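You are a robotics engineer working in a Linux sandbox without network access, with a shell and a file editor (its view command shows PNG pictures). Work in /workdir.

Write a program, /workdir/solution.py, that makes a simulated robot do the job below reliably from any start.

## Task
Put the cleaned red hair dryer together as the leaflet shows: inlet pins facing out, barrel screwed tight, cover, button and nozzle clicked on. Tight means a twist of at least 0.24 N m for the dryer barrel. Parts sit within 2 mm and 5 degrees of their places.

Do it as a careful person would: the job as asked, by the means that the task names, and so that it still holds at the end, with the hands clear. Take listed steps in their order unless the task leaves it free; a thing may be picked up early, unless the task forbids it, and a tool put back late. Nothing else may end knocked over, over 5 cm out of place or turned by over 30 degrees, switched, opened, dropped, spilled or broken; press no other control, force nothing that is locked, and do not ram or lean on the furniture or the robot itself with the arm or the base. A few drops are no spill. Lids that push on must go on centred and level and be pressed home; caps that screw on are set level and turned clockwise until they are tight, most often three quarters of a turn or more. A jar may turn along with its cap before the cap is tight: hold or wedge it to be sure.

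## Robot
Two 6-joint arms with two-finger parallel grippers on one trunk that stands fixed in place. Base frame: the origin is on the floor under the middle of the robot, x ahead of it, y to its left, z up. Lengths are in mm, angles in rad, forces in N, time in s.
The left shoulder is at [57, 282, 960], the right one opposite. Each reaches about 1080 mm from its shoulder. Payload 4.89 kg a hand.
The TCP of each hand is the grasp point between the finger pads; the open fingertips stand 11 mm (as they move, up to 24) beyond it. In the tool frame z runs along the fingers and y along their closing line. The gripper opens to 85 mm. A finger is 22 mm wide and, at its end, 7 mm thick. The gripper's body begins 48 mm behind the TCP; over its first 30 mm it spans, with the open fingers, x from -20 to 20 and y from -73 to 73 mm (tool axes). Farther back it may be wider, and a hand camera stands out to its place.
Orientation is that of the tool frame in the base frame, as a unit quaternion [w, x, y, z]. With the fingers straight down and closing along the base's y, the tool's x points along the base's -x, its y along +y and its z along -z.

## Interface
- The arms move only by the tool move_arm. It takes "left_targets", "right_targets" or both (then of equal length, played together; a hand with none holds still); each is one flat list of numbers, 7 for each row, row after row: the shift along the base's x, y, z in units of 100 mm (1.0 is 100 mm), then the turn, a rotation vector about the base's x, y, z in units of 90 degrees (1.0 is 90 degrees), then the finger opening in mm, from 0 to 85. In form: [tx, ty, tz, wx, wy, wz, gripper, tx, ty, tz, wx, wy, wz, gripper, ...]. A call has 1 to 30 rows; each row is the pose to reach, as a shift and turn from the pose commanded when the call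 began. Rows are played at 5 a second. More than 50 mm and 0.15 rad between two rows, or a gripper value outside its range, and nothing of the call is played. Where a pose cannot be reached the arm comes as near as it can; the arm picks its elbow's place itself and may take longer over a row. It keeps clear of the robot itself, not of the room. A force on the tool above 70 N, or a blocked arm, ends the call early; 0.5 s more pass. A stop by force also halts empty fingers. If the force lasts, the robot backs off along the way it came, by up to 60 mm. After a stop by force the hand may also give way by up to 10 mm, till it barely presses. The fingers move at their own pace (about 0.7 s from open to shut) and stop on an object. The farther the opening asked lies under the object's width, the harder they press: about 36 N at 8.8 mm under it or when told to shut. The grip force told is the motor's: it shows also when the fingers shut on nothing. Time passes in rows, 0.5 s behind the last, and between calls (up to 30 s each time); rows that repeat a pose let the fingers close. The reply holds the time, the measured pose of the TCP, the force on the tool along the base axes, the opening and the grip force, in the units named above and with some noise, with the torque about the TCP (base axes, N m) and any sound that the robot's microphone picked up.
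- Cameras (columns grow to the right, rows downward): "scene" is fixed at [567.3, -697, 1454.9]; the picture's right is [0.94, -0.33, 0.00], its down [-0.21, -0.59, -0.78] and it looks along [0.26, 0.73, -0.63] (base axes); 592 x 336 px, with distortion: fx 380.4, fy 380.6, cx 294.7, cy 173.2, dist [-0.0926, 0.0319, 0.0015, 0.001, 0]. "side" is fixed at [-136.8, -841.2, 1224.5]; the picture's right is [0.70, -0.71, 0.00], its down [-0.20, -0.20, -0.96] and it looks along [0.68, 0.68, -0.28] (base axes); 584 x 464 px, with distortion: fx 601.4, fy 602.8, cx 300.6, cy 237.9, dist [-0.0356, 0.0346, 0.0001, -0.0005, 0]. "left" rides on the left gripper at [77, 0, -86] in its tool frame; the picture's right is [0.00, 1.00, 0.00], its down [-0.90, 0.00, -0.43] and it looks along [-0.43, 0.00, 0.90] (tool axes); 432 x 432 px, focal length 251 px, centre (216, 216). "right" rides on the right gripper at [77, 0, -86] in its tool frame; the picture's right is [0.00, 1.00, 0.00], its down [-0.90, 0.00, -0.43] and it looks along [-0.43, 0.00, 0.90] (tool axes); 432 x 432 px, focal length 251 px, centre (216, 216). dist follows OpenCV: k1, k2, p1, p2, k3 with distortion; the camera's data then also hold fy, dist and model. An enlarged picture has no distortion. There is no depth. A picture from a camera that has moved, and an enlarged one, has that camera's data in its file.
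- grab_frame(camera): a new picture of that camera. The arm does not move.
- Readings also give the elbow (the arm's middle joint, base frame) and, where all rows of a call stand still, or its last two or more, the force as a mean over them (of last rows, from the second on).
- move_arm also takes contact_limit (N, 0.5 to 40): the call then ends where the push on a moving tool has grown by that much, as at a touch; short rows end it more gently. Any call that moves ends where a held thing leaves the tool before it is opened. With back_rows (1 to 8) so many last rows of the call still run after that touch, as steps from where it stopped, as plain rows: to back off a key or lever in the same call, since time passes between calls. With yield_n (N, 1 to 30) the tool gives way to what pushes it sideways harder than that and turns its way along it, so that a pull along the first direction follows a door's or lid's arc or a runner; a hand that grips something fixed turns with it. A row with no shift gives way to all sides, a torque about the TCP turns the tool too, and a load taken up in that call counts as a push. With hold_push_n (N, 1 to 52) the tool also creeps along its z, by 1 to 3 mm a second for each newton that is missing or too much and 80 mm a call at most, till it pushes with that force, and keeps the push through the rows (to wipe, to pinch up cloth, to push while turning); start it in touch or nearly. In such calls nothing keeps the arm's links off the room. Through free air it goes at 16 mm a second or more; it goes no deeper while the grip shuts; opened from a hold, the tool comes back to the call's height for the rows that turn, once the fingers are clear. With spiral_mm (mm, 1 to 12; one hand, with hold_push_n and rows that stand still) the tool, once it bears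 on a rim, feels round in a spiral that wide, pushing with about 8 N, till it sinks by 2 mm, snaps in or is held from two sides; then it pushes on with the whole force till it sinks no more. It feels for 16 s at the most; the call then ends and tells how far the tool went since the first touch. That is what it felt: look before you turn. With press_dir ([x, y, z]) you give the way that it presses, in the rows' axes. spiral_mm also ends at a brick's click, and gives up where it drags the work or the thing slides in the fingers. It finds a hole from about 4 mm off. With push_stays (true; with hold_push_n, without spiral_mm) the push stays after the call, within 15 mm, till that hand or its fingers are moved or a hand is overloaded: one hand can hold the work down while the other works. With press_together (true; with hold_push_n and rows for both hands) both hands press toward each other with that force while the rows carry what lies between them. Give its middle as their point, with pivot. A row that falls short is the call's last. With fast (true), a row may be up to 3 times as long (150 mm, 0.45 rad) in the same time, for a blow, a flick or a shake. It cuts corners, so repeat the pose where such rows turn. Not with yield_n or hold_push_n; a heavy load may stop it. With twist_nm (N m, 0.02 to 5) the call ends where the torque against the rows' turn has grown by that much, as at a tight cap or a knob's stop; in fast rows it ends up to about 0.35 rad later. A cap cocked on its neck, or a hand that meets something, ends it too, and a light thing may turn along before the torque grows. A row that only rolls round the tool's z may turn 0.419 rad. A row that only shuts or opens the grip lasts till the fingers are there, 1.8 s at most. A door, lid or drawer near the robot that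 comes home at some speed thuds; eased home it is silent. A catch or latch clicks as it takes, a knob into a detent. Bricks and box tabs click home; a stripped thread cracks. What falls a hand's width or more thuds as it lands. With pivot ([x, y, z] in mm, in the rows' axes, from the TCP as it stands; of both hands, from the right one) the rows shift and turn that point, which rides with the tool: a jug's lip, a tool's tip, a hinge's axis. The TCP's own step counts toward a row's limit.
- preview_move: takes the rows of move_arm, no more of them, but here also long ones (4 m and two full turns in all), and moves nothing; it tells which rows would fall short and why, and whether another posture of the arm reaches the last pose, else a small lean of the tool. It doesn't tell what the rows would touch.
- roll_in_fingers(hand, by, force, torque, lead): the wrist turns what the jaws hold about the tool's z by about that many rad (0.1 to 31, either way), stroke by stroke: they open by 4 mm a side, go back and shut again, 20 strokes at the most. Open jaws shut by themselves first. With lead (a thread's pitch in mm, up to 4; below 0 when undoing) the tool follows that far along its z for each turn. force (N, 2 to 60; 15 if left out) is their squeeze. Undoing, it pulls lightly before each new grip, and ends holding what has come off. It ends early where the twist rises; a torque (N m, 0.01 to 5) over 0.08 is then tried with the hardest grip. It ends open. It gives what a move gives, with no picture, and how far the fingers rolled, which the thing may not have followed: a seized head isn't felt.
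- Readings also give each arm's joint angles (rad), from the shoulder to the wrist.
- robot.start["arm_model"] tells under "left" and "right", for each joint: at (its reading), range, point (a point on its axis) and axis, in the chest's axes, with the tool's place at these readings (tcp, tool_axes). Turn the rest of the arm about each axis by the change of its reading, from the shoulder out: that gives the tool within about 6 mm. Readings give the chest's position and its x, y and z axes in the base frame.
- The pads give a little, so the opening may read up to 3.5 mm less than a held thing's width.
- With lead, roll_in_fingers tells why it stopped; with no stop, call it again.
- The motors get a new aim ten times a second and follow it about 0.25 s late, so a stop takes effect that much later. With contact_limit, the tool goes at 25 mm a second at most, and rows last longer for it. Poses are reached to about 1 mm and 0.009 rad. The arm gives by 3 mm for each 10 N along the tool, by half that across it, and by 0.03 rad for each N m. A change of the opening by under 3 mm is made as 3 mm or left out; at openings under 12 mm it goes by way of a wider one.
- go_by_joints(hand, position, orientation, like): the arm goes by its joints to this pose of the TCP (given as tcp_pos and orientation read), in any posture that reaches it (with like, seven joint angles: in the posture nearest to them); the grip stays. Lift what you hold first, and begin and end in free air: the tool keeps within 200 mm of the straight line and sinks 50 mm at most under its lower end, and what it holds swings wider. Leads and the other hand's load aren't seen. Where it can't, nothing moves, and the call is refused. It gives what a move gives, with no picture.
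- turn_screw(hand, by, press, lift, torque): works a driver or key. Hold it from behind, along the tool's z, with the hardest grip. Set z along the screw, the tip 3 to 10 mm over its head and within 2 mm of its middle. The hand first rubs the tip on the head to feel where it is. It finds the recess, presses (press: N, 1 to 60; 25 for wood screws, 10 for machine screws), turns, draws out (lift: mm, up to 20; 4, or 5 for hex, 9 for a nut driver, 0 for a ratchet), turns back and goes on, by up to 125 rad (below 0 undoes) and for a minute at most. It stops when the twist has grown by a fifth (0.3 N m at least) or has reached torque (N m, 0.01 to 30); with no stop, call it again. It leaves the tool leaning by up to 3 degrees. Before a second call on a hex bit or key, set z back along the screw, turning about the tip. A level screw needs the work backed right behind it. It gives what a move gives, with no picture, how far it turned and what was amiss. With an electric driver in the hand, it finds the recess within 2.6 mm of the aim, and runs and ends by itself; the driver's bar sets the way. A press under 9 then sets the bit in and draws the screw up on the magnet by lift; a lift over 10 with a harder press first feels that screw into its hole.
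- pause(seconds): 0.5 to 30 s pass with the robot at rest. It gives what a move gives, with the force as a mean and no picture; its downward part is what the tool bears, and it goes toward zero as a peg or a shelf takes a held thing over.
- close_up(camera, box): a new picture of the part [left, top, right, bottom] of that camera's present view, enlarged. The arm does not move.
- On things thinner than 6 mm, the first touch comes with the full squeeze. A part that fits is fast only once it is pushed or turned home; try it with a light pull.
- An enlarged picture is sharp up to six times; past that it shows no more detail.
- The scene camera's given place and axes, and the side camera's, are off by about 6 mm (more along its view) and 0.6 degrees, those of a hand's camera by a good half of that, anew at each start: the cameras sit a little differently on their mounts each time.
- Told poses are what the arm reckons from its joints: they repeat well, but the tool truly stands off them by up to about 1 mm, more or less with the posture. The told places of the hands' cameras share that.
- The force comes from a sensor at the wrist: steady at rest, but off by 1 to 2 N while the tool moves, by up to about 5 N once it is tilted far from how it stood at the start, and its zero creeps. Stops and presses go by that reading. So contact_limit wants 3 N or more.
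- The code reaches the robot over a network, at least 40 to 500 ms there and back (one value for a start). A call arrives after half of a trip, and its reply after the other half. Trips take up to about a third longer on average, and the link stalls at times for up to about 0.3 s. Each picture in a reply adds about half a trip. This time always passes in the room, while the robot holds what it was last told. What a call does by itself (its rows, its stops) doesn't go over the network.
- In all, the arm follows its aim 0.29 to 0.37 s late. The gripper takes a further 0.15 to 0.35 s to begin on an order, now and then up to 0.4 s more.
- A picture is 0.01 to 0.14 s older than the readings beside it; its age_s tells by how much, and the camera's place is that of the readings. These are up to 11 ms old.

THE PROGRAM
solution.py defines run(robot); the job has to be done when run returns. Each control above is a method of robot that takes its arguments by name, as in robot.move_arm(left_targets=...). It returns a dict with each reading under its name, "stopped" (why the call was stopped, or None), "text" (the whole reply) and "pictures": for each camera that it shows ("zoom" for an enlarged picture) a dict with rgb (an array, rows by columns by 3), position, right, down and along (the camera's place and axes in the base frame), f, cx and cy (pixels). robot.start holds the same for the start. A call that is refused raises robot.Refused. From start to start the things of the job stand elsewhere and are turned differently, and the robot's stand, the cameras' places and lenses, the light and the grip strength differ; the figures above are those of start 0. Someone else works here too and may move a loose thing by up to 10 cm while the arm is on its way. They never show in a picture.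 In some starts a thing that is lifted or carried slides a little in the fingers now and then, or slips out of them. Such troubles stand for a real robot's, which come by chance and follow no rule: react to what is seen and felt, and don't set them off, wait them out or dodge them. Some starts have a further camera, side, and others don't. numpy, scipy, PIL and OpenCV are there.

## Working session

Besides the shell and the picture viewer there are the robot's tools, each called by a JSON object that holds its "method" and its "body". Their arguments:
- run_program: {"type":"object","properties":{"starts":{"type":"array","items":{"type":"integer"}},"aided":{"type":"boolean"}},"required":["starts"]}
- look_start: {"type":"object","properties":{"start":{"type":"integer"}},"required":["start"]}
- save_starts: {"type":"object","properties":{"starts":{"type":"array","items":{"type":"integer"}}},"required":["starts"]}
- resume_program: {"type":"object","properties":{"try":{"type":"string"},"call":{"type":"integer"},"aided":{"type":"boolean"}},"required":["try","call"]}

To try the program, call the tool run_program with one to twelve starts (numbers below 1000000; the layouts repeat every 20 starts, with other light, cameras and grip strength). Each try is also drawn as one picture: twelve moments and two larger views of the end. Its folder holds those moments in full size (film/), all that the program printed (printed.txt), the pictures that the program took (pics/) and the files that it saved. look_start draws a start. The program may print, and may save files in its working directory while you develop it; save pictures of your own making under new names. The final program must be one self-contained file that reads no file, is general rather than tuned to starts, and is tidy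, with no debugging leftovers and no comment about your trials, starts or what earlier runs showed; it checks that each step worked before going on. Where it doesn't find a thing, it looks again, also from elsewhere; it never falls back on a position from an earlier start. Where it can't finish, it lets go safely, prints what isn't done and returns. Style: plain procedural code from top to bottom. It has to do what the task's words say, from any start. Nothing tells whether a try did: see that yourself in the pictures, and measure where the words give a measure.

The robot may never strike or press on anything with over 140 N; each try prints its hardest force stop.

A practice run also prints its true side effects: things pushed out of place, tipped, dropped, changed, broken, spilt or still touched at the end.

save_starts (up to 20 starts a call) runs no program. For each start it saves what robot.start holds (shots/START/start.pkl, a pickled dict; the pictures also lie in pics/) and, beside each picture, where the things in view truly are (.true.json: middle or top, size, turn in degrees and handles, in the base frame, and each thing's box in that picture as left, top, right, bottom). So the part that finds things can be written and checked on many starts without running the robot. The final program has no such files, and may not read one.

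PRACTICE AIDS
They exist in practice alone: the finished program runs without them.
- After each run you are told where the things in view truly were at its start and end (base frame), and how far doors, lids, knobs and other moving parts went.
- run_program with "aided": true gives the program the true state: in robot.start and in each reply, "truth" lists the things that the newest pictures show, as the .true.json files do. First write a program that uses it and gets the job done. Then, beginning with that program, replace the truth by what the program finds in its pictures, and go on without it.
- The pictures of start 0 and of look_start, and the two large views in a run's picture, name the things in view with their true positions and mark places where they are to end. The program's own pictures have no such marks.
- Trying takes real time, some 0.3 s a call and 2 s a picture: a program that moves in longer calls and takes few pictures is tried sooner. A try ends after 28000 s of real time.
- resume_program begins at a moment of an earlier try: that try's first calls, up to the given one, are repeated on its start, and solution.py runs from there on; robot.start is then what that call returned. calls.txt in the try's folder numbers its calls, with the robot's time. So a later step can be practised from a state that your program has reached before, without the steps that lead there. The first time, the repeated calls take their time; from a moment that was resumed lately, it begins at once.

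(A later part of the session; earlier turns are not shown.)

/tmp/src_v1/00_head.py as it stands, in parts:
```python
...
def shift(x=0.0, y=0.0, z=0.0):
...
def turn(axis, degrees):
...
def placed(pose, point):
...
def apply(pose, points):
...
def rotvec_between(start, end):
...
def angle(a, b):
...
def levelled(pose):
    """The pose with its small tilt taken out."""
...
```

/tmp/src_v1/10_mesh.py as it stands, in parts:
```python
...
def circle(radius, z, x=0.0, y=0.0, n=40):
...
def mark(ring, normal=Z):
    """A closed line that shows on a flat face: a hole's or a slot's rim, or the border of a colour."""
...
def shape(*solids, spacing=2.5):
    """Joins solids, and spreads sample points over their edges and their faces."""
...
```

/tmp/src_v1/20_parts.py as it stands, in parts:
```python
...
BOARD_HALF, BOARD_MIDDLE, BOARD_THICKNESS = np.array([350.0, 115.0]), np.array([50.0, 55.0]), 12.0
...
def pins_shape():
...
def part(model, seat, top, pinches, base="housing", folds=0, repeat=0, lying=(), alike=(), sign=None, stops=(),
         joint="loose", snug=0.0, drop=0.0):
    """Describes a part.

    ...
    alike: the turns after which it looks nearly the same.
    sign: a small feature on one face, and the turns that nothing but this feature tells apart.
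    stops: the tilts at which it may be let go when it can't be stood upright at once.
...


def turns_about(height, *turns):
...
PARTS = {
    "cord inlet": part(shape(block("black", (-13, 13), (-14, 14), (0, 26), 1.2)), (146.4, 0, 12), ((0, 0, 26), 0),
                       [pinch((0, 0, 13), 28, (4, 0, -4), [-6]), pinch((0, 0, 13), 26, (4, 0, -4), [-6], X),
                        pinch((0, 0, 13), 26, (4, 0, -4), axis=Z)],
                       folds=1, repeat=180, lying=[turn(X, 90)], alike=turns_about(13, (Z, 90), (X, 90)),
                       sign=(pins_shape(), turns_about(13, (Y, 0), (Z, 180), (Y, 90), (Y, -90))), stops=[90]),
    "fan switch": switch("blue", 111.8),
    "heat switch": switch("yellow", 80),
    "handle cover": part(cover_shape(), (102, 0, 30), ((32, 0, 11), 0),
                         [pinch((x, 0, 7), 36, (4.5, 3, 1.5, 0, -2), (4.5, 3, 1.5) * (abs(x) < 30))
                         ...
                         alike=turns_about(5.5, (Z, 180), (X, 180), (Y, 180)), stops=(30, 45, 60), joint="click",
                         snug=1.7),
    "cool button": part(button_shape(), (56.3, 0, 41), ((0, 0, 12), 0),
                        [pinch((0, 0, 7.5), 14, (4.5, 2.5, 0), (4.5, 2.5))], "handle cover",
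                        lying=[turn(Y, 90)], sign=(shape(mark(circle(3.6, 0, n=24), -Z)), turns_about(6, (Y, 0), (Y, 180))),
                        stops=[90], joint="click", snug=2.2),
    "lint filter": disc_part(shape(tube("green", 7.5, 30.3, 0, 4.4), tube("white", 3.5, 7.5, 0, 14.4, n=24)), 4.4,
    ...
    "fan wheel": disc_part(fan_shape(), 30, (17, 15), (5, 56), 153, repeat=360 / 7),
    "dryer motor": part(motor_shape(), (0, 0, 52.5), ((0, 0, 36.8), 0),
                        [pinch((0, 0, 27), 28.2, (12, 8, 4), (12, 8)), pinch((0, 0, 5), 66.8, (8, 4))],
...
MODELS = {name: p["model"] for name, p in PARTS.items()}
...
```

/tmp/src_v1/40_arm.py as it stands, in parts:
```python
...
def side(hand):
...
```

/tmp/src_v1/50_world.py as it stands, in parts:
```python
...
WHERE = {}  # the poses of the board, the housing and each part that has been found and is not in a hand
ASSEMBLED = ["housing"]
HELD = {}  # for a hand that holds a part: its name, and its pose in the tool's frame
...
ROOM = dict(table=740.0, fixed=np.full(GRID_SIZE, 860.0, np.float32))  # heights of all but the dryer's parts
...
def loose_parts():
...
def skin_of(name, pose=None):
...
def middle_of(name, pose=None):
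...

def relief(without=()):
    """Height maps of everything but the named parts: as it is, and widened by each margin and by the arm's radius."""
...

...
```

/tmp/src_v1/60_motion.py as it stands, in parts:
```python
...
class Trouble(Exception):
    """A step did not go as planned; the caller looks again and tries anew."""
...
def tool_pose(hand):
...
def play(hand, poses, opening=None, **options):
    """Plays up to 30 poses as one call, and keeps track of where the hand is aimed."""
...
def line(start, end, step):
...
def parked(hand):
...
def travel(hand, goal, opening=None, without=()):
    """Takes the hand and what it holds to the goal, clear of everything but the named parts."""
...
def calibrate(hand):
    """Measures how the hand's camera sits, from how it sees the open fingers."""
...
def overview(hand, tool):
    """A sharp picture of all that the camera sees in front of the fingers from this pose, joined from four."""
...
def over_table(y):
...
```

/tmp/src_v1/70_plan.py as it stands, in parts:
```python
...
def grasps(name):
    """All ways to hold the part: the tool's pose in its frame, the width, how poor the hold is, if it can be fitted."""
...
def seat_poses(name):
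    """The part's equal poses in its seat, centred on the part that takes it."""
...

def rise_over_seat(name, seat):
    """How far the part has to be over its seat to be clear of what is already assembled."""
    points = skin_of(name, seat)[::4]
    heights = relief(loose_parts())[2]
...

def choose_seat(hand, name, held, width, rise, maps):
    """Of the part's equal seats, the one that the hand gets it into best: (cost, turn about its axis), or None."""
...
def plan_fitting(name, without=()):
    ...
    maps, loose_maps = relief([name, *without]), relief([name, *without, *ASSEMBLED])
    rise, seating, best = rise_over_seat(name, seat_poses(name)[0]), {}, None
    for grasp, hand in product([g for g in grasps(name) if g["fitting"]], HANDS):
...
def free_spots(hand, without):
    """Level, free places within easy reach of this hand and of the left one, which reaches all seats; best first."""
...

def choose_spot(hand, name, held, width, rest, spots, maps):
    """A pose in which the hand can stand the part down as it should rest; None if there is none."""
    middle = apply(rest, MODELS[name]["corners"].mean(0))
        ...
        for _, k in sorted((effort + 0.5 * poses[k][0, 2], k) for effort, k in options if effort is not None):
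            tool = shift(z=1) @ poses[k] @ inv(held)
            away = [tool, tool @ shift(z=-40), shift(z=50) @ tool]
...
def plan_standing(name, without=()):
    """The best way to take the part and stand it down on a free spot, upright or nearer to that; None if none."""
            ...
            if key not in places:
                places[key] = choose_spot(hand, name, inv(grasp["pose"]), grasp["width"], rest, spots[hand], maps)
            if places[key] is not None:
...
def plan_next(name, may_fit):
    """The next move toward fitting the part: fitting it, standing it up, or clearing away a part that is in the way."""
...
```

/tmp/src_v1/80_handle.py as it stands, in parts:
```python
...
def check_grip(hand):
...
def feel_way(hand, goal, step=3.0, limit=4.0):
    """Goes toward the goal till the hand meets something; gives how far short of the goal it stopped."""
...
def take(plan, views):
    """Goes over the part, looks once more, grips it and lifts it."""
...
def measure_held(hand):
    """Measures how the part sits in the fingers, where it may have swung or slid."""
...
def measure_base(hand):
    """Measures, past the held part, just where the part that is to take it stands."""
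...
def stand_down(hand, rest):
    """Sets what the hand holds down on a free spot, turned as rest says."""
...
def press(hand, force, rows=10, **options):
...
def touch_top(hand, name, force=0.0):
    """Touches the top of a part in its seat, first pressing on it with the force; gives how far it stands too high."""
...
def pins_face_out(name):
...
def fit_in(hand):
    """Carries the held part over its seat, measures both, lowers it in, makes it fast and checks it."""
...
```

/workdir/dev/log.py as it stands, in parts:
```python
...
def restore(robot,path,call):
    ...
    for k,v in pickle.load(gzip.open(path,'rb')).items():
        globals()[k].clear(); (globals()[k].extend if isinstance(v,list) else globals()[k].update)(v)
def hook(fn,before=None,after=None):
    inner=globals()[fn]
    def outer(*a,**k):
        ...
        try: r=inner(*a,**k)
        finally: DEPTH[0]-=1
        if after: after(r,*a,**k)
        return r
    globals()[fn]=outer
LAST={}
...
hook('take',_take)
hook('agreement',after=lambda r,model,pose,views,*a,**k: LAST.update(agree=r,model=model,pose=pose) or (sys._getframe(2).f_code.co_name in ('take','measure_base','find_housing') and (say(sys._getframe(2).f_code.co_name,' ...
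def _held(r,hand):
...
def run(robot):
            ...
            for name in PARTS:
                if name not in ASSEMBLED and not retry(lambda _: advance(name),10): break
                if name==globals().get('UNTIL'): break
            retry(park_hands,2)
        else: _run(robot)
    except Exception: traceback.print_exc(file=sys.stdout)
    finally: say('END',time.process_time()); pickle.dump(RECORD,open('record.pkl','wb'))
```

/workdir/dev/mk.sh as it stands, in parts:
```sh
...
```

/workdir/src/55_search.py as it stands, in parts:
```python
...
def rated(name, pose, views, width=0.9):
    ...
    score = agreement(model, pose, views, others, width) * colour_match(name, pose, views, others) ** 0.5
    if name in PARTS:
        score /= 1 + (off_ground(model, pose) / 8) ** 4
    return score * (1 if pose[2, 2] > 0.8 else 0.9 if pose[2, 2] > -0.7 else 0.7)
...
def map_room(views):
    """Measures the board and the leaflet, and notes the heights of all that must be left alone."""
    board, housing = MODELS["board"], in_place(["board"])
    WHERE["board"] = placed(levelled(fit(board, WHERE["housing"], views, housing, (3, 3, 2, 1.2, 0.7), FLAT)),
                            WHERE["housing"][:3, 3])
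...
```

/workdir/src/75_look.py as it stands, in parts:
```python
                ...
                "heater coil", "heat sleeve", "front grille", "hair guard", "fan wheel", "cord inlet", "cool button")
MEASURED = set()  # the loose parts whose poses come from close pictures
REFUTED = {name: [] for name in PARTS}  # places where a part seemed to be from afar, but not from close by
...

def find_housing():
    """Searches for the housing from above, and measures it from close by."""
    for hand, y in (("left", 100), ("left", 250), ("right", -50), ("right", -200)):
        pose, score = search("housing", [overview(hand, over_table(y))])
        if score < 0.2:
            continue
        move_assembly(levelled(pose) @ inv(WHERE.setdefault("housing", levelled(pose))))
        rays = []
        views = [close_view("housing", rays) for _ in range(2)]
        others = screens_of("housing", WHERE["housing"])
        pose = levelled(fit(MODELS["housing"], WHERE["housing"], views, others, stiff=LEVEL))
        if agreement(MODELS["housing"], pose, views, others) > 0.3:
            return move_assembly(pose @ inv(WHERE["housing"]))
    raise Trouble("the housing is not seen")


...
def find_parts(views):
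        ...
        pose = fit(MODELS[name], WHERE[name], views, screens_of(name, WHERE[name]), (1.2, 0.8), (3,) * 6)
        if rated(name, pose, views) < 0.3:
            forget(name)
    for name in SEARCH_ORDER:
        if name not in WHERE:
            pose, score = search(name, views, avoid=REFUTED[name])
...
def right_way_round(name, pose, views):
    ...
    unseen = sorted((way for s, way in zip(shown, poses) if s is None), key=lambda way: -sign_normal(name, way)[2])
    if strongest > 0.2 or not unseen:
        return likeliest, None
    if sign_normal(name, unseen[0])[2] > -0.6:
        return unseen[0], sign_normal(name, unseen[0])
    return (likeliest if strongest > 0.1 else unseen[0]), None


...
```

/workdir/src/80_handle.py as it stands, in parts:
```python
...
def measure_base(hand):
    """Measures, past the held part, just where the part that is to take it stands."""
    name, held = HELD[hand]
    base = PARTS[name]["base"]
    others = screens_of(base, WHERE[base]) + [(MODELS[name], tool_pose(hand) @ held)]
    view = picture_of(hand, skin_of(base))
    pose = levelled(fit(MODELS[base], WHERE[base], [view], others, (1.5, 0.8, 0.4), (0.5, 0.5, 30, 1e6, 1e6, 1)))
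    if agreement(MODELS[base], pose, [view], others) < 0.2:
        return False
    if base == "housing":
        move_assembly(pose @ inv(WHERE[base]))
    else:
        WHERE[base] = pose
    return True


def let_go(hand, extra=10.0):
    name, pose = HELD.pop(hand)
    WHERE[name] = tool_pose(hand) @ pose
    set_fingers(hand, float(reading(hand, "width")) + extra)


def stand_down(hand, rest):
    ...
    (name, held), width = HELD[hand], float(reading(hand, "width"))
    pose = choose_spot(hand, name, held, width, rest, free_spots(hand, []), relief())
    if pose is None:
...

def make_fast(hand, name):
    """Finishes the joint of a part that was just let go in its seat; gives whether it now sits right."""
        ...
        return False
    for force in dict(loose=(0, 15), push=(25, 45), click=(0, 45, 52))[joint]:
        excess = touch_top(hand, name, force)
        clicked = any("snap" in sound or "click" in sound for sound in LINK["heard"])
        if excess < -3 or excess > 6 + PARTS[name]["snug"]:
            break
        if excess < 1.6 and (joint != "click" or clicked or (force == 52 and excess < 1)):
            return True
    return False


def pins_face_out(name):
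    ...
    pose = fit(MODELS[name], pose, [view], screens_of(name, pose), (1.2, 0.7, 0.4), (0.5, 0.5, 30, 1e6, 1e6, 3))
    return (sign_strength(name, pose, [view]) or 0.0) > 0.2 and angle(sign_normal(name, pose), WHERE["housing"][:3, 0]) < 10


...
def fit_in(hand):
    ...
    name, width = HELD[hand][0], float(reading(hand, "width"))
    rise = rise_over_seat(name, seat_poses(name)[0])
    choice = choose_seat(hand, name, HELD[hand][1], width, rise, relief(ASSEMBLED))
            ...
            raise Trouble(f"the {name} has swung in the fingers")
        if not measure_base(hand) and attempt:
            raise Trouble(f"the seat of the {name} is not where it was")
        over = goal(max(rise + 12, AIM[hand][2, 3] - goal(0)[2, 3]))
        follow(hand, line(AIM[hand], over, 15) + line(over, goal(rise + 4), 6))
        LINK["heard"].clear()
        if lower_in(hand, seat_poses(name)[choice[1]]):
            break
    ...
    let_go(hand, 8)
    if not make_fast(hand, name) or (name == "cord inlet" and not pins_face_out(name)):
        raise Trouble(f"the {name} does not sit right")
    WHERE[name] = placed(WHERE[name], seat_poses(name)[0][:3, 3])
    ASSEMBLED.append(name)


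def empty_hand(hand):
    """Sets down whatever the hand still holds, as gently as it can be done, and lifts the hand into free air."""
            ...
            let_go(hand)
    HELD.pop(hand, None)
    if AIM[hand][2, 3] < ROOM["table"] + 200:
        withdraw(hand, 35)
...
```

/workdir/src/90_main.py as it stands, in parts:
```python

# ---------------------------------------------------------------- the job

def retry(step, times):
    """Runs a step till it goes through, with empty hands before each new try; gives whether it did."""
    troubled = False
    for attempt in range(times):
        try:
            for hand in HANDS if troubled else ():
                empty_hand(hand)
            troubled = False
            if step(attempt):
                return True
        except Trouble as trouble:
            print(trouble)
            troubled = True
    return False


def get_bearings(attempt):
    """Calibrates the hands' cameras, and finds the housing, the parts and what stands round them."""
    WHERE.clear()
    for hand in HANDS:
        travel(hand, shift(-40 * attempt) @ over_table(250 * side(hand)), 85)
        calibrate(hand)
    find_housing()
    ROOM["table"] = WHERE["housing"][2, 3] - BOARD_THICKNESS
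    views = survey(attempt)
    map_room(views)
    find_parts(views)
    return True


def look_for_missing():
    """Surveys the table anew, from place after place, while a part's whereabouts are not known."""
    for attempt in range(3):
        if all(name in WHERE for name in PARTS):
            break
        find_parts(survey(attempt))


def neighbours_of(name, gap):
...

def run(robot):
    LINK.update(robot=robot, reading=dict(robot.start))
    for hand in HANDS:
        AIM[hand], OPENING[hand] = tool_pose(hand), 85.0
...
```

```bash
cd /workdir; for s in 145 150 155; do grep -A14 "take lint filter.*None" runs/020_start$s/printed.txt | tail -11 | cut -c1-150; done; grep -A12 "take dryer barrel.*None" runs/020_start150/printed.txt | tail -10| cut -c1-150;  grep -A24 "take handle cover.*rest 0" runs/020_start155/printed.txt | cut -c1-150
```

```text
296   710  measure_base sees [790.4 124.5 751.7] z[-0. -0.  1.] y-89.7 0.61
298   715  feel 4.0 short 45.5 [ 0.1  -0.01 53.85] F [-0.3 -0.6 -1.7]
299   723    ! move_arm stopped in row 3 (left hand): it sank and bears again, or is held from two sides; the commanded pose is now th heard None
299   723    spiral stopped in row 3 (left hand): it sank and bears again, or is held from two sides; the commanded pose is now the measured one
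300   724  feel 30 short 0.5 [-0.39  0.28 10.85] F [-0.4 -0.6 -1.8]
305   732   feel 4.0 short 10.2  F [ 0.2 -0.1 -0.3]
308   738   feel 4.0 short 5.4  F [-1.4  0.5  2.6]
309   740  touch 25 excess 0.37
309   740 == hair guard
313   750  pose hair guard [811.2 436.3 749.1] z[-0.    0.29  0.96] y6.7 0.75
313   750  take hair guard left w 15 open 29 tool [810.7 437.5 779.7] z[ 0.02  0.05 -1.  ] y-92.8 rest 0 cost 1.8
217   558  measure_base sees [790.4 173.9 751.1] z[-0. -0.  1.] y-90.4 0.65
219   564  feel 4.0 short 46.9 [ 0.35 -0.07 55.3 ] F [ 0.3 -0.3 -1.5]
220   572    ! move_arm stopped in row 3 (left hand): it sank and bears again, or is held from two sides; the commanded pose is now th heard None
220   572    spiral stopped in row 3 (left hand): it sank and bears again, or is held from two sides; the commanded pose is now the measured one
221   574  feel 30 short 6.1 [-0.13  0.36 17.5 ] F [-0.3 -0.9  9.6]
226   584   feel 4.0 short 17.9  F [ 0.1 -0.3  0.6]
229   591   feel 4.0 short 5.6  F [0.  0.  3.3]
230   593  touch 25 excess 0.56
230   593 == hair guard
234   603  pose hair guard [781.3 420.6 751.4] z[0. 0. 1.] y-5.4 0.61
234   603  take hair guard left w 15 open 29 tool [781.3 420.6 779.5] z[-0. -0. -1.] y-165.4 rest None cost 0.0
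285   772  measure_base sees [788.9  74.6 751.3] z[0. 0. 1.] y-89.7 0.65
287   778  feel 4.0 short 45.8 [ 0.13  0.82 54.2 ] F [ 1.1 -0.3  0.1]
288   786    ! move_arm stopped in row 3 (left hand): it sank and bears again, or is held from two sides; the commanded pose is now th heard None
288   786    spiral stopped in row 3 (left hand): it sank and bears again, or is held from two sides; the commanded pose is now the measured one
289   788  feel 30 short 6.4 [ 0.06  0.71 17.8 ] F [-5.7  1.8 12.1]
294   798   feel 4.0 short 17.9  F [0.8 0.  1.6]
297   804   feel 4.0 short 5.0  F [-0.7  0.8  4. ]
298   806  touch 25 excess -0.02
298   806 == hair guard
302   816  pose hair guard [783.  353.8 751.7] z[0. 0. 1.] y3.1 0.69
302   816  take hair guard left w 15 open 29 tool [783.  353.8 779.7] z[-0. -0. -1.] y-176.9 rest None cost 0.1
407  1063  held [ 0.3  0.2 83.7] z[ 0.01 -0.   -1.  ] y39.5 moved [ 0.2  0.2 -0.8] 0.2 sure 0.58 w 53.9
408  1063  measure_base sees [789.8 173.2 751.9] z[-0.  0.  1.] y-89.1 0.58
410  1073  feel 4.0 short 39.1 [-0.24  0.62 90.49] F [ 0.3 -0.3  1. ]
411  1086    ! move_arm stopped in row 3 (left hand): it sank and bears again, or is held from two sides; the commanded pose is now th heard None
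411  1086    spiral stopped in row 3 (left hand): it sank and bears again, or is held from two sides; the commanded pose is now the measured one
416  1127    roll 7.994 4
417  1152    ! roll_in_fingers the twist at the wrist rose to the torque asked for heard None
417  1152    roll 1.065 3
422  1163   feel 4.0 short 4.6  F [0.  0.5 1.5]
423  1165  touch 0 excess -0.4
206   562  take handle cover right w 36 open 41.0 tool [ 992.1 -228.7  773. ] z[ 0.12  0.16 -0.98] y-95.9 rest 0 cost 8.0
209   576   take sees [ 990.8 -272.5  740.8] z[-0.01  0.    1.  ] y-95.9 0.77
211   582   feel 4.0 short 0.3  F [-0.2 -0.3  1.9]
213   586  stand down
214   586   held [48.2  0.3 23.8] z[-0.18 -0.11 -0.98] y-1.0 moved [ 0.   0.3 -0.4] 5.9 sure 0.66 w 36.0
217   597   held [48.2  0.3 24. ] z[-0.17 -0.11 -0.98] y-0.9 moved [ 0.  -0.   0.1] 0.2 sure 0.72 w 36.0
218   601   feel 4.0 short 5.7 [ -31.3  -138.28  -10.59] F [0.5 0.1 2.1]
220   606 == handle cover
225   623  pose handle cover [652.6 106.7 739.3] z[-0. -0.  1.] y-140.1 0.7
225   623  take handle cover right w 36 open 50 tool [652.6 106.7 765. ] z[ 0.  0. -1.] y-140.1 rest None cost 0.3
229   639   take sees [652.8 106.6 739.5] z[-0.  0.  1.] y-140.2 0.76
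231   645   feel 4.0 short 0.3  F [ 0.2 -0.2  0.5]
236   656  held [ 1.   0.  24.4] z[ 0.   -0.01 -1.  ] y0.1 moved [ 0.8  0.  -1.4] 0.1 sure 0.6 w 36.0
237   656  measure_base sees [788.7  74.6 751.9] z[-0. -0.  1.] y-89.4 0.54
239   664  feel 4.0 short 5.6 [101.89   0.35  32.57] F [0.1 0.1 1.1]
240   666     ! move_arm  heard snap
240   666  feel 40 short 14.2 [101.92   0.18  31.17] F [-6.2 -3.4 26.2]
245   678   feel 4.0 short 5.9  F [0.5 0.2 0.9]
246   680  touch 0 excess 0.85
246   680 == cool button
250   689  pose cool button [ 853.2 -228.5  751.9] z[ 0. -0.  1.] y-9.6 0.66
250   689  sign [ 0. -0.  1.] 0.007
250   689  take cool button right w 14 open 28 tool [ 853.2 -228.5  779.5] z[-0.  0. -1.] y-179.6 rest None cost 0.1
253   696   take sees [ 853.5 -228.3  751.8] z[0. 0. 1.] y-9.5 0.57
255   701   feel 4.0 short -0.2  F [0.2 0.1 0.8]
```

```bash
cd /workdir; python3 - <<'E'
def edit(p,*pairs):
    s=open(p).read()
    for a,b in pairs:
        assert s.count(a)==1,(p,a,s.count(a)); s=s.replace(a,b)
    open(p,'w').write(s)
edit('src/20_parts.py',
 ('((32, 0, 11), 0)','((32, 0, 11.7), 0)'),('snug=1.7)','snug=2.4)'),('(56.3, 0, 41)','(56.5, 0, 41.9)'),('snug=2.2)','snug=1.5)'),
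 ('sign=(pins_shape(), turns_about(13, (Y, 0), (Z, 180), (Y, 90), (Y, -90))), stops=[90])','sign=(pins_shape(), turns_about(13, (Y, 0), (Z, 180), (Y, 90), (Y, -90)), 0.13), stops=[90])'),
 ('''lying=[turn(Y, 90)], sign=(shape(mark(circle(3.6, 0, n=24), -Z)), turns_about(6, (Y, 0), (Y, 180))),
                        stops=[90], joint="click",''','''sign=(shape(mark(circle(3.6, 0, n=24), -Z)), turns_about(6, (Y, 0), (Y, 180)), 0.07),
                        lying=[turn(Y, 90)], stops=[90], joint="click",'''),
 ('sign: a small feature on one face, and the turns that nothing but this feature tells apart.','sign: a small feature on one face, the turns that nothing else tells apart, and the contrast that proves it.'),
 ('((0, 0, 36.8), 0)','((0, 0, 36.2), 0)'))
edit('src/50_world.py',
 ('''def relief(without=()):''','''def over_housing(point):
    x, y, _ = apply(inv(WHERE["housing"]), point)
    return np.hypot(x, y) < 42 or (0 < x < 168 and abs(y) < 22)


def relief(without=()):'''))
edit('src/55_search.py',
 ('''    if name in PARTS:
        score /=''','''    if name in PARTS and not over_housing(middle_of(name, pose)):
        score /='''))
edit('src/70_plan.py',
 ('''def rise_over_seat(name, seat):
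    """How far the part has to be over its seat to be clear of what is already assembled."""
    points''','''def nearest_seat(name, pose):
    return min(seat_poses(name), key=lambda seat: np.linalg.norm(rotvec_between(seat, pose)))


def rise_over_seat(name):
    """How far the part has to be over its seat to be clear of what is already assembled."""
    seat = seat_poses(name)[0]
    points'''),
 ('''def choose_seat(''','''def guided_height(name):
    """The height over its seat below which the part is guided from the sides."""
    return max(PARTS[name]["snug"] + 1.5, rise_over_seat(name) - 2)


def in_seat(name):
    """Whether the part stands straight in its seat, or only needs pushing down."""
    off = inv(nearest_seat(name, WHERE[name])) @ WHERE[name]
    return (np.hypot(off[0, 3], off[1, 3]) < 3 and off[2, 3] < guided_height(name) + 1 and angle(off[:3, 2], Z) < 8
            and angle(off[:3, 0], X) < 12)


def choose_seat('''),
 ('rise_over_seat(name, seat_poses(name)[0]), {}','rise_over_seat(name), {}'),
 ('''def choose_spot(hand, name, held, width, rest, spots, maps):
    """A pose in which the hand can stand the part down as it should rest; None if there is none."""''','''def choose_spot(hand, name, held, width, rest, spots, maps, spare):
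    """A pose in which the hand can stand the part down as it should rest, with some height to spare; or None."""'''),
 ('''            tool = shift(z=1) @ poses[k] @ inv(held)''','''            tool = shift(z=1 - spare) @ poses[k] @ inv(held)'''),
 ('''                places[key] = choose_spot(hand, name, inv(grasp["pose"]), grasp["width"], rest, spots[hand], maps)''','''                places[key] = choose_spot(hand, name, inv(grasp["pose"]), grasp["width"], rest, spots[hand], maps, 0.7)'''))
edit('src/75_look.py',
 ('''def find_housing():
    """Searches for the housing from above, and measures it from close by."""
    for hand, y in (("left", 100), ("left", 250), ("right", -50), ("right", -200)):
        pose, score = search("housing", [overview(hand, over_table(y))])
        if score < 0.2:
            continue
        move_assembly(levelled(pose) @ inv(WHERE.setdefault("housing", levelled(pose))))
        rays = []
        views = [close_view("housing", rays) for _ in range(2)]
        others = screens_of("housing", WHERE["housing"])
        pose = levelled(fit(MODELS["housing"], WHERE["housing"], views, others, stiff=LEVEL))
        if agreement(MODELS["housing"], pose, views, others) > 0.3:
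            return move_assembly(pose @ inv(WHERE["housing"]))
    raise Trouble("the housing is not seen")
''','''def measure_housing():
    """Measures the housing from two sides; gives whether it is about where it was noted."""
    rays = []
    views = [close_view("housing", rays) for _ in range(2)]
    others = screens_of("housing", WHERE["housing"])
    pose = levelled(fit(MODELS["housing"], WHERE["housing"], views, others, stiff=LEVEL))
    if agreement(MODELS["housing"], pose, views, others) < 0.35:
        return False
    move_assembly(pose @ inv(WHERE["housing"]))
    return True


def find_housing():
    """Searches for the housing from above, unless it still stands where it was noted, and measures it."""
    if "housing" in WHERE and measure_housing():
        return
    for hand, y in (("left", 100), ("left", 250), ("right", -50), ("right", -200)):
        pose, score = search("housing", [overview(hand, over_table(y))])
        if score > 0.2:
            move_assembly(levelled(pose) @ inv(WHERE.setdefault("housing", levelled(pose))))
            if measure_housing():
                return
    raise Trouble("the housing is not seen")
'''),
 ('''        if rated(name, pose, views) < 0.3:''','''        if rated(name, pose, views) < 0.3 and not over_housing(middle_of(name)):'''),
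 ('if strongest > 0.2 or not unseen','if strongest > PARTS[name]["sign"][2] or not unseen'),
 ('''    if sign_normal(name, unseen[0])[2] > -0.6:
        return unseen[0], sign_normal(name, unseen[0])
    return (likeliest if strongest > 0.1 else unseen[0]), None
''','''    facing = sign_normal(name, unseen[0])
    return unseen[0], (facing if facing[2] > -0.6 else None)
'''),
 ('MEASURED = set()  # the loose parts whose poses come from close pictures','MEASURED = set()  # the things whose poses come from close pictures'))
edit('src/80_handle.py',
 ('''    forget(name)
    move_straight''','''    forget(name)
    LINK["heard"].clear()
    move_straight'''),
 ('free_spots(hand, []), relief())','free_spots(hand, []), relief(), -0.7)'),
 ('''    name, held = HELD[hand]
    joint, snug, drop = (PARTS[name][key] for key in ("joint", "snug", "drop"))
    home = seat @ inv(held)

    def height():
        return tool_pose(hand)[2, 3] - home[2, 3]

    feel_way(hand, shift(z=drop - 3) @ home)
    if height() > snug + 1.5:
        press(hand, 15, 3, spiral_mm=3)
        check_grip(hand)
        home[:2, 3] = tool_pose(hand)[:2, 3]
    if height() > snug + 1.5:
        return False
    if joint == "push":
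        feel_way(hand, shift(z=drop) @ home, 2, 30)
    if joint == "click":
        feel_way(hand, shift(z=-13) @ home, 2, 40)
''','''    name = HELD[hand][0]
    joint, snug, drop = (PARTS[name][key] for key in ("joint", "snug", "drop"))
    guided = snug + 1.5 if joint == "screw" else guided_height(name)

    def height():
        return (tool_pose(hand) @ HELD[hand][1])[2, 3] - seat[2, 3]

    def lowered_to(level):
        return shift(z=level - height()) @ tool_pose(hand)

    feel_way(hand, shift(z=drop - 3) @ seat @ inv(HELD[hand][1]))
    if height() > snug + 1.5:
        measure_held(hand)
    if height() > snug + 1.5:
        feel_way(hand, lowered_to(drop - 3), 3, 12)
    if height() > guided:
        press(hand, 15, 3, spiral_mm=2.5)
        check_grip(hand)
    if height() > guided:
        return False
    if joint == "push" and height() > drop + 1:
        feel_way(hand, lowered_to(drop), 2, 30)
    if joint == "click":
        feel_way(hand, lowered_to(-13), 2, 40)
'''),
 ('''    for force in dict(loose=(0, 15), push=(25, 45), click=(0, 45, 52))[joint]:
        excess = touch_top(hand, name, force)
        clicked = any("snap" in sound or "click" in sound for sound in LINK["heard"])
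        if excess < -3 or excess > 6 + PARTS[name]["snug"]:
            break
        if excess < 1.6 and (joint != "click" or clicked or (force == 52 and excess < 1)):
            return True
    return False
''','''    for force in dict(loose=(0, 15), push=(25, 45), click=(0, 45, 52))[joint]:
        excess = touch_top(hand, name, force)
        if not -3 < excess < guided_height(name) + 1:
            return False
        if excess < 1.4 and (joint != "click" or has_clicked()):
            return True
    return excess < (3 if joint == "click" and has_clicked() else 1.8)
'''),
 ('''def make_fast(''','''def has_clicked():
    return any("snap" in sound or "click" in sound for sound in LINK["heard"])


def make_fast('''),
 ('''    return (sign_strength(name, pose, [view]) or 0.0) > 0.2 and angle(sign_normal(name, pose), WHERE["housing"][:3, 0]) < 10
''','''    contrast = sign_strength(name, pose, [view]) or 0.0
    return contrast > PARTS[name]["sign"][2] and angle(sign_normal(name, pose), WHERE["housing"][:3, 0]) < 10


def finish(hand, name):
    """Makes fast a part that stands in its seat under the hand, and checks it; gives whether it is in."""
    if not make_fast(hand, name) or (name == "cord inlet" and not pins_face_out(name)):
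        return False
    WHERE[name] = placed(WHERE[name], seat_poses(name)[0][:3, 3])
    ASSEMBLED.append(name)
    return True


def reach_over(name):
    """Brings an empty hand over a part that stands in its seat; gives that hand."""
    grasp = next(g for g in grasps(name) if g["fitting"])
    for hand in HANDS:
        choice = choose_seat(hand, name, inv(grasp["pose"]), grasp["width"], 30, relief([name, *ASSEMBLED]))
        if choice:
            height = max(30, rise_over_seat(name)) + 15
            travel(hand, shift(z=height) @ seat_poses(name)[choice[1]] @ grasp["pose"], grasp["width"] + 10)
            return hand
    raise Trouble(f"no hand gets over the {name}")
'''),
 ('rise = rise_over_seat(name, seat_poses(name)[0])','rise = rise_over_seat(name)'),
 ('''        if not measure_base(hand) and attempt:
            raise Trouble(f"the seat of the {name} is not where it was")
''','''        if not measure_base(hand):
            if attempt < 2:
                continue
            MEASURED.discard("housing")
            raise Trouble(f"the seat of the {name} is not where it was")
'''),
 ('''        LINK["heard"].clear()
        if lower_in''','''        if lower_in'''),
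 ('''    if not make_fast(hand, name) or (name == "cord inlet" and not pins_face_out(name)):
        raise Trouble(f"the {name} does not sit right")
    WHERE[name] = placed(WHERE[name], seat_poses(name)[0][:3, 3])
    ASSEMBLED.append(name)


def empty_hand(hand):''','''    if not finish(hand, name):
        raise Trouble(f"the {name} does not sit right")


def empty_hand(hand):'''),
 ('''    HELD.pop(hand, None)
''','''    if hand in HELD:  # it has fallen; over the housing, it is first looked for in its seat
        name, held = HELD.pop(hand)
        if over_housing(middle_of(name, tool_pose(hand) @ held)):
            WHERE[name] = nearest_seat(name, tool_pose(hand) @ held)
'''))
open('src/90_main.py','w').write('''

# ---------------------------------------------------------------- the job

def get_bearings(attempt):
    """Calibrates the hands' cameras, and finds the housing, the parts and what stands round them."""
    for name in loose_parts():
        forget(name)
    for hand in HANDS:
        travel(hand, shift(-40 * (attempt % 3)) @ over_table(250 * side(hand)), 85)
        calibrate(hand)
    find_housing()
    ROOM["table"] = WHERE["housing"][2, 3] - BOARD_THICKNESS
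    views = survey(attempt)
    map_room(views)
    find_parts(views)
    MEASURED.add("housing")


def look_round(attempt, troubled):
    """Surveys the table anew after a trouble, and from place after place while a part is missing."""
    if "housing" not in MEASURED:
        get_bearings(attempt)
    elif troubled:
        find_parts(survey(attempt))
    for more in (1, 2):
        if any(name not in WHERE for name in PARTS):
            find_parts(survey(attempt + more))


def neighbours_of(name, gap):
    points = skin_of(name)[::20, :2]
    return [other for other in loose_parts() if other != name
            and np.linalg.norm(points[:, None] - skin_of(other)[::20, :2], axis=2).min() < gap]


def advance(name):
    """Makes the next move toward fitting the part."""
    if name not in WHERE:
        raise Trouble(f"the {name} is not to be seen")
    for other in neighbours_of(name, 30):
        if other not in MEASURED:
            inspect(other)
    views, way_known = inspect(name)
    if way_known and in_seat(name):
        if finish(reach_over(name), name):
            return
        if PARTS[name]["joint"] == "click":  # a pull at it could lift the whole dryer
            raise Trouble(f"the {name} does not click home")
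    plan = plan_next(name, way_known)
    if plan and plan["name"] != name:
        views, _ = inspect(plan["name"])
        plan = plan_standing(plan["name"])
    if plan is None:
        raise Trouble(f"the fingers have no way to take the {name}")
    take(plan, views)
    if plan["rest"] is None:
        fit_in(plan["hand"])
    else:
        stand_down(plan["hand"], plan["rest"])


def assemble(name):
    """Works on the part till it is in, looking round anew after each trouble; gives whether it is in."""
    troubled = False
    for attempt in range(12):
        try:
            for hand in HANDS if troubled else ():
                empty_hand(hand)
            look_round(attempt, troubled)
            troubled = False
            advance(name)
        except Trouble as trouble:
            print(trouble)
            troubled = True
        if name in ASSEMBLED:
            return True
    return False


def run(robot):
    LINK.update(robot=robot, reading=dict(robot.start))
    for hand in HANDS:
        AIM[hand], OPENING[hand] = tool_pose(hand), 85.0
        play(hand, line(AIM[hand], parked(hand), 25))
    for name in PARTS:
        if not assemble(name):
            break
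    for hand in HANDS:
        try:
            empty_hand(hand)
            travel(hand, parked(hand), 85)
        except Trouble as trouble:
            print(trouble)
    left_over = [name for name in PARTS if name not in ASSEMBLED]
    print("Not done: " + ", ".join(left_over) if left_over else "The hair dryer is put together.")
''')
edit('dev/log.py',
 ('''                if name not in ASSEMBLED and not retry(lambda _: advance(name),10): break
                if name==globals().get('UNTIL'): break
            retry(park_hands,2)''','''                if name not in ASSEMBLED and not assemble(name): break
                if name==globals().get('UNTIL'): break
            for hand in HANDS: empty_hand(hand); travel(hand,parked(hand),85)'''),
 ("'find_housing') and","'measure_housing') and"),
 ("(globals()[k].extend if isinstance(v,list) else globals()[k].update)(v)\n","(globals()[k].extend if isinstance(v,list) else globals()[k].update)(v)\n    MEASURED.add('housing')\n"),
 ("    finally: say('END',time.process_time()); pickle.dump(RECORD,open('record.pkl','wb'))","    finally:\n        say('END',time.process_time()); pickle.dump(RECORD,open('record.pkl','wb')); sys.stdout.close(); sys.stdout=sys.__stdout__\n        print(''.join(l[:110].rstrip()+'\\n' for l in open('log.txt') if not l[:3].strip().isdigit())[-900:])"),
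 ("def run(robot):\n    try:","def run(robot):\n    sys.stdout=open('log.txt','w',1)\n    try:"))
E
dev/mk.sh src/*.py dev/log.py; python3 -c "import solution"; python3 /tmp/insp.py 3 7 2>&1 | cut -c1-500; cat dev/fake.py | head -40
```

```text
3: | barrel 0.56 | cover 0.74 | filter 0.81 | switch 0.76 | switch 0.74 | nozzle 0.61 | motor 0.70 | coil 0.67 | sleeve 0.81 | grille 0.68 | guard 0.74 | wheel 0.64 | inlet 0.80 [0.458, None, None, 0.039] | button 0.63 [None, 0.012] 28s
7: | barrel 0.64 | cover 0.69 | filter 0.73 | switch 0.74 | switch 0.75 | nozzle 0.72 | motor 0.64 | coil 0.58 | sleeve 0.70 | grille 0.68 | guard 0.71 | wheel 0.62 | inlet 0.72 [0.385, 0.05, None, 0.038] | button 0.56 [None, 0.035] open 26s
import pickle,time,sys
exec(open('/workdir/solution.py').read())
class Refused(Exception): pass
class Fake:
    Refused=Refused
    def __init__(s,n):
        import json,glob
        s.start=pickle.load(open(f'/workdir/shots/{n}/start.pkl','rb')); s.r=dict(s.start)
        T={}
        for f in glob.glob(f'/workdir/shots/{n}/pics/*.true.json'):
            for t in json.load(open(f))['things']: T[t['name']]=t
        s.start['truth']=s.r['truth']=list(T.values()); s.rows=0
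    def move_arm(s,**k):
        for h in HANDS:
            if h+'_targets' in k:
                rows=np.reshape(k[h+'_targets'],(-1,7)); s.rows+=len(rows); prev=np.zeros(7)
                for r in rows:
                    assert np.linalg.norm(r[:3]-prev[:3])<=.5
                    assert (Rotation.from_rotvec(r[3:6]*np.pi/2)*Rotation.from_rotvec(prev[3:6]*np.pi/2).inv()).magnitude()<=.15
                    prev=r
                s.r[h+'_tcp_pos']=np.array(s.r[h+'_tcp_pos'])+100*r[:3]
                s.r[h+'_orientation']=np.roll((Rotation.from_rotvec(r[3:6]*np.pi/2)*Rotation.from_quat(np.roll(s.r[h+'_orientation'],-1))).as_quat(),1); s.r[h+'_width']=r[6]
        return dict(s.r)
    def close_up(s,camera,box): return dict(stopped=None,pictures={'zoom':s.start['pictures'][camera]})
import os; os.chdir('/tmp')
for n in sys.argv[1:]:
    t=time.time(); f=Fake(int(n)); WHERE.clear(); ROOM['fixed'][:]=860; run(f); print(n,f.rows,time.time()-t)
```

```bash
cd /workdir; python3 - <<'E'
p='src/55_search.py'; s=open(p).read()
s=s.replace('''    board, housing = MODELS["board"], in_place(["board"])
''','''    WHERE.pop("sheet", None)
    board, housing = MODELS["board"], in_place(["board"])
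''')
open(p,'w').write(s)
E
dev/mk.sh src/*.py dev/log.py
```

```text
(no output)
```

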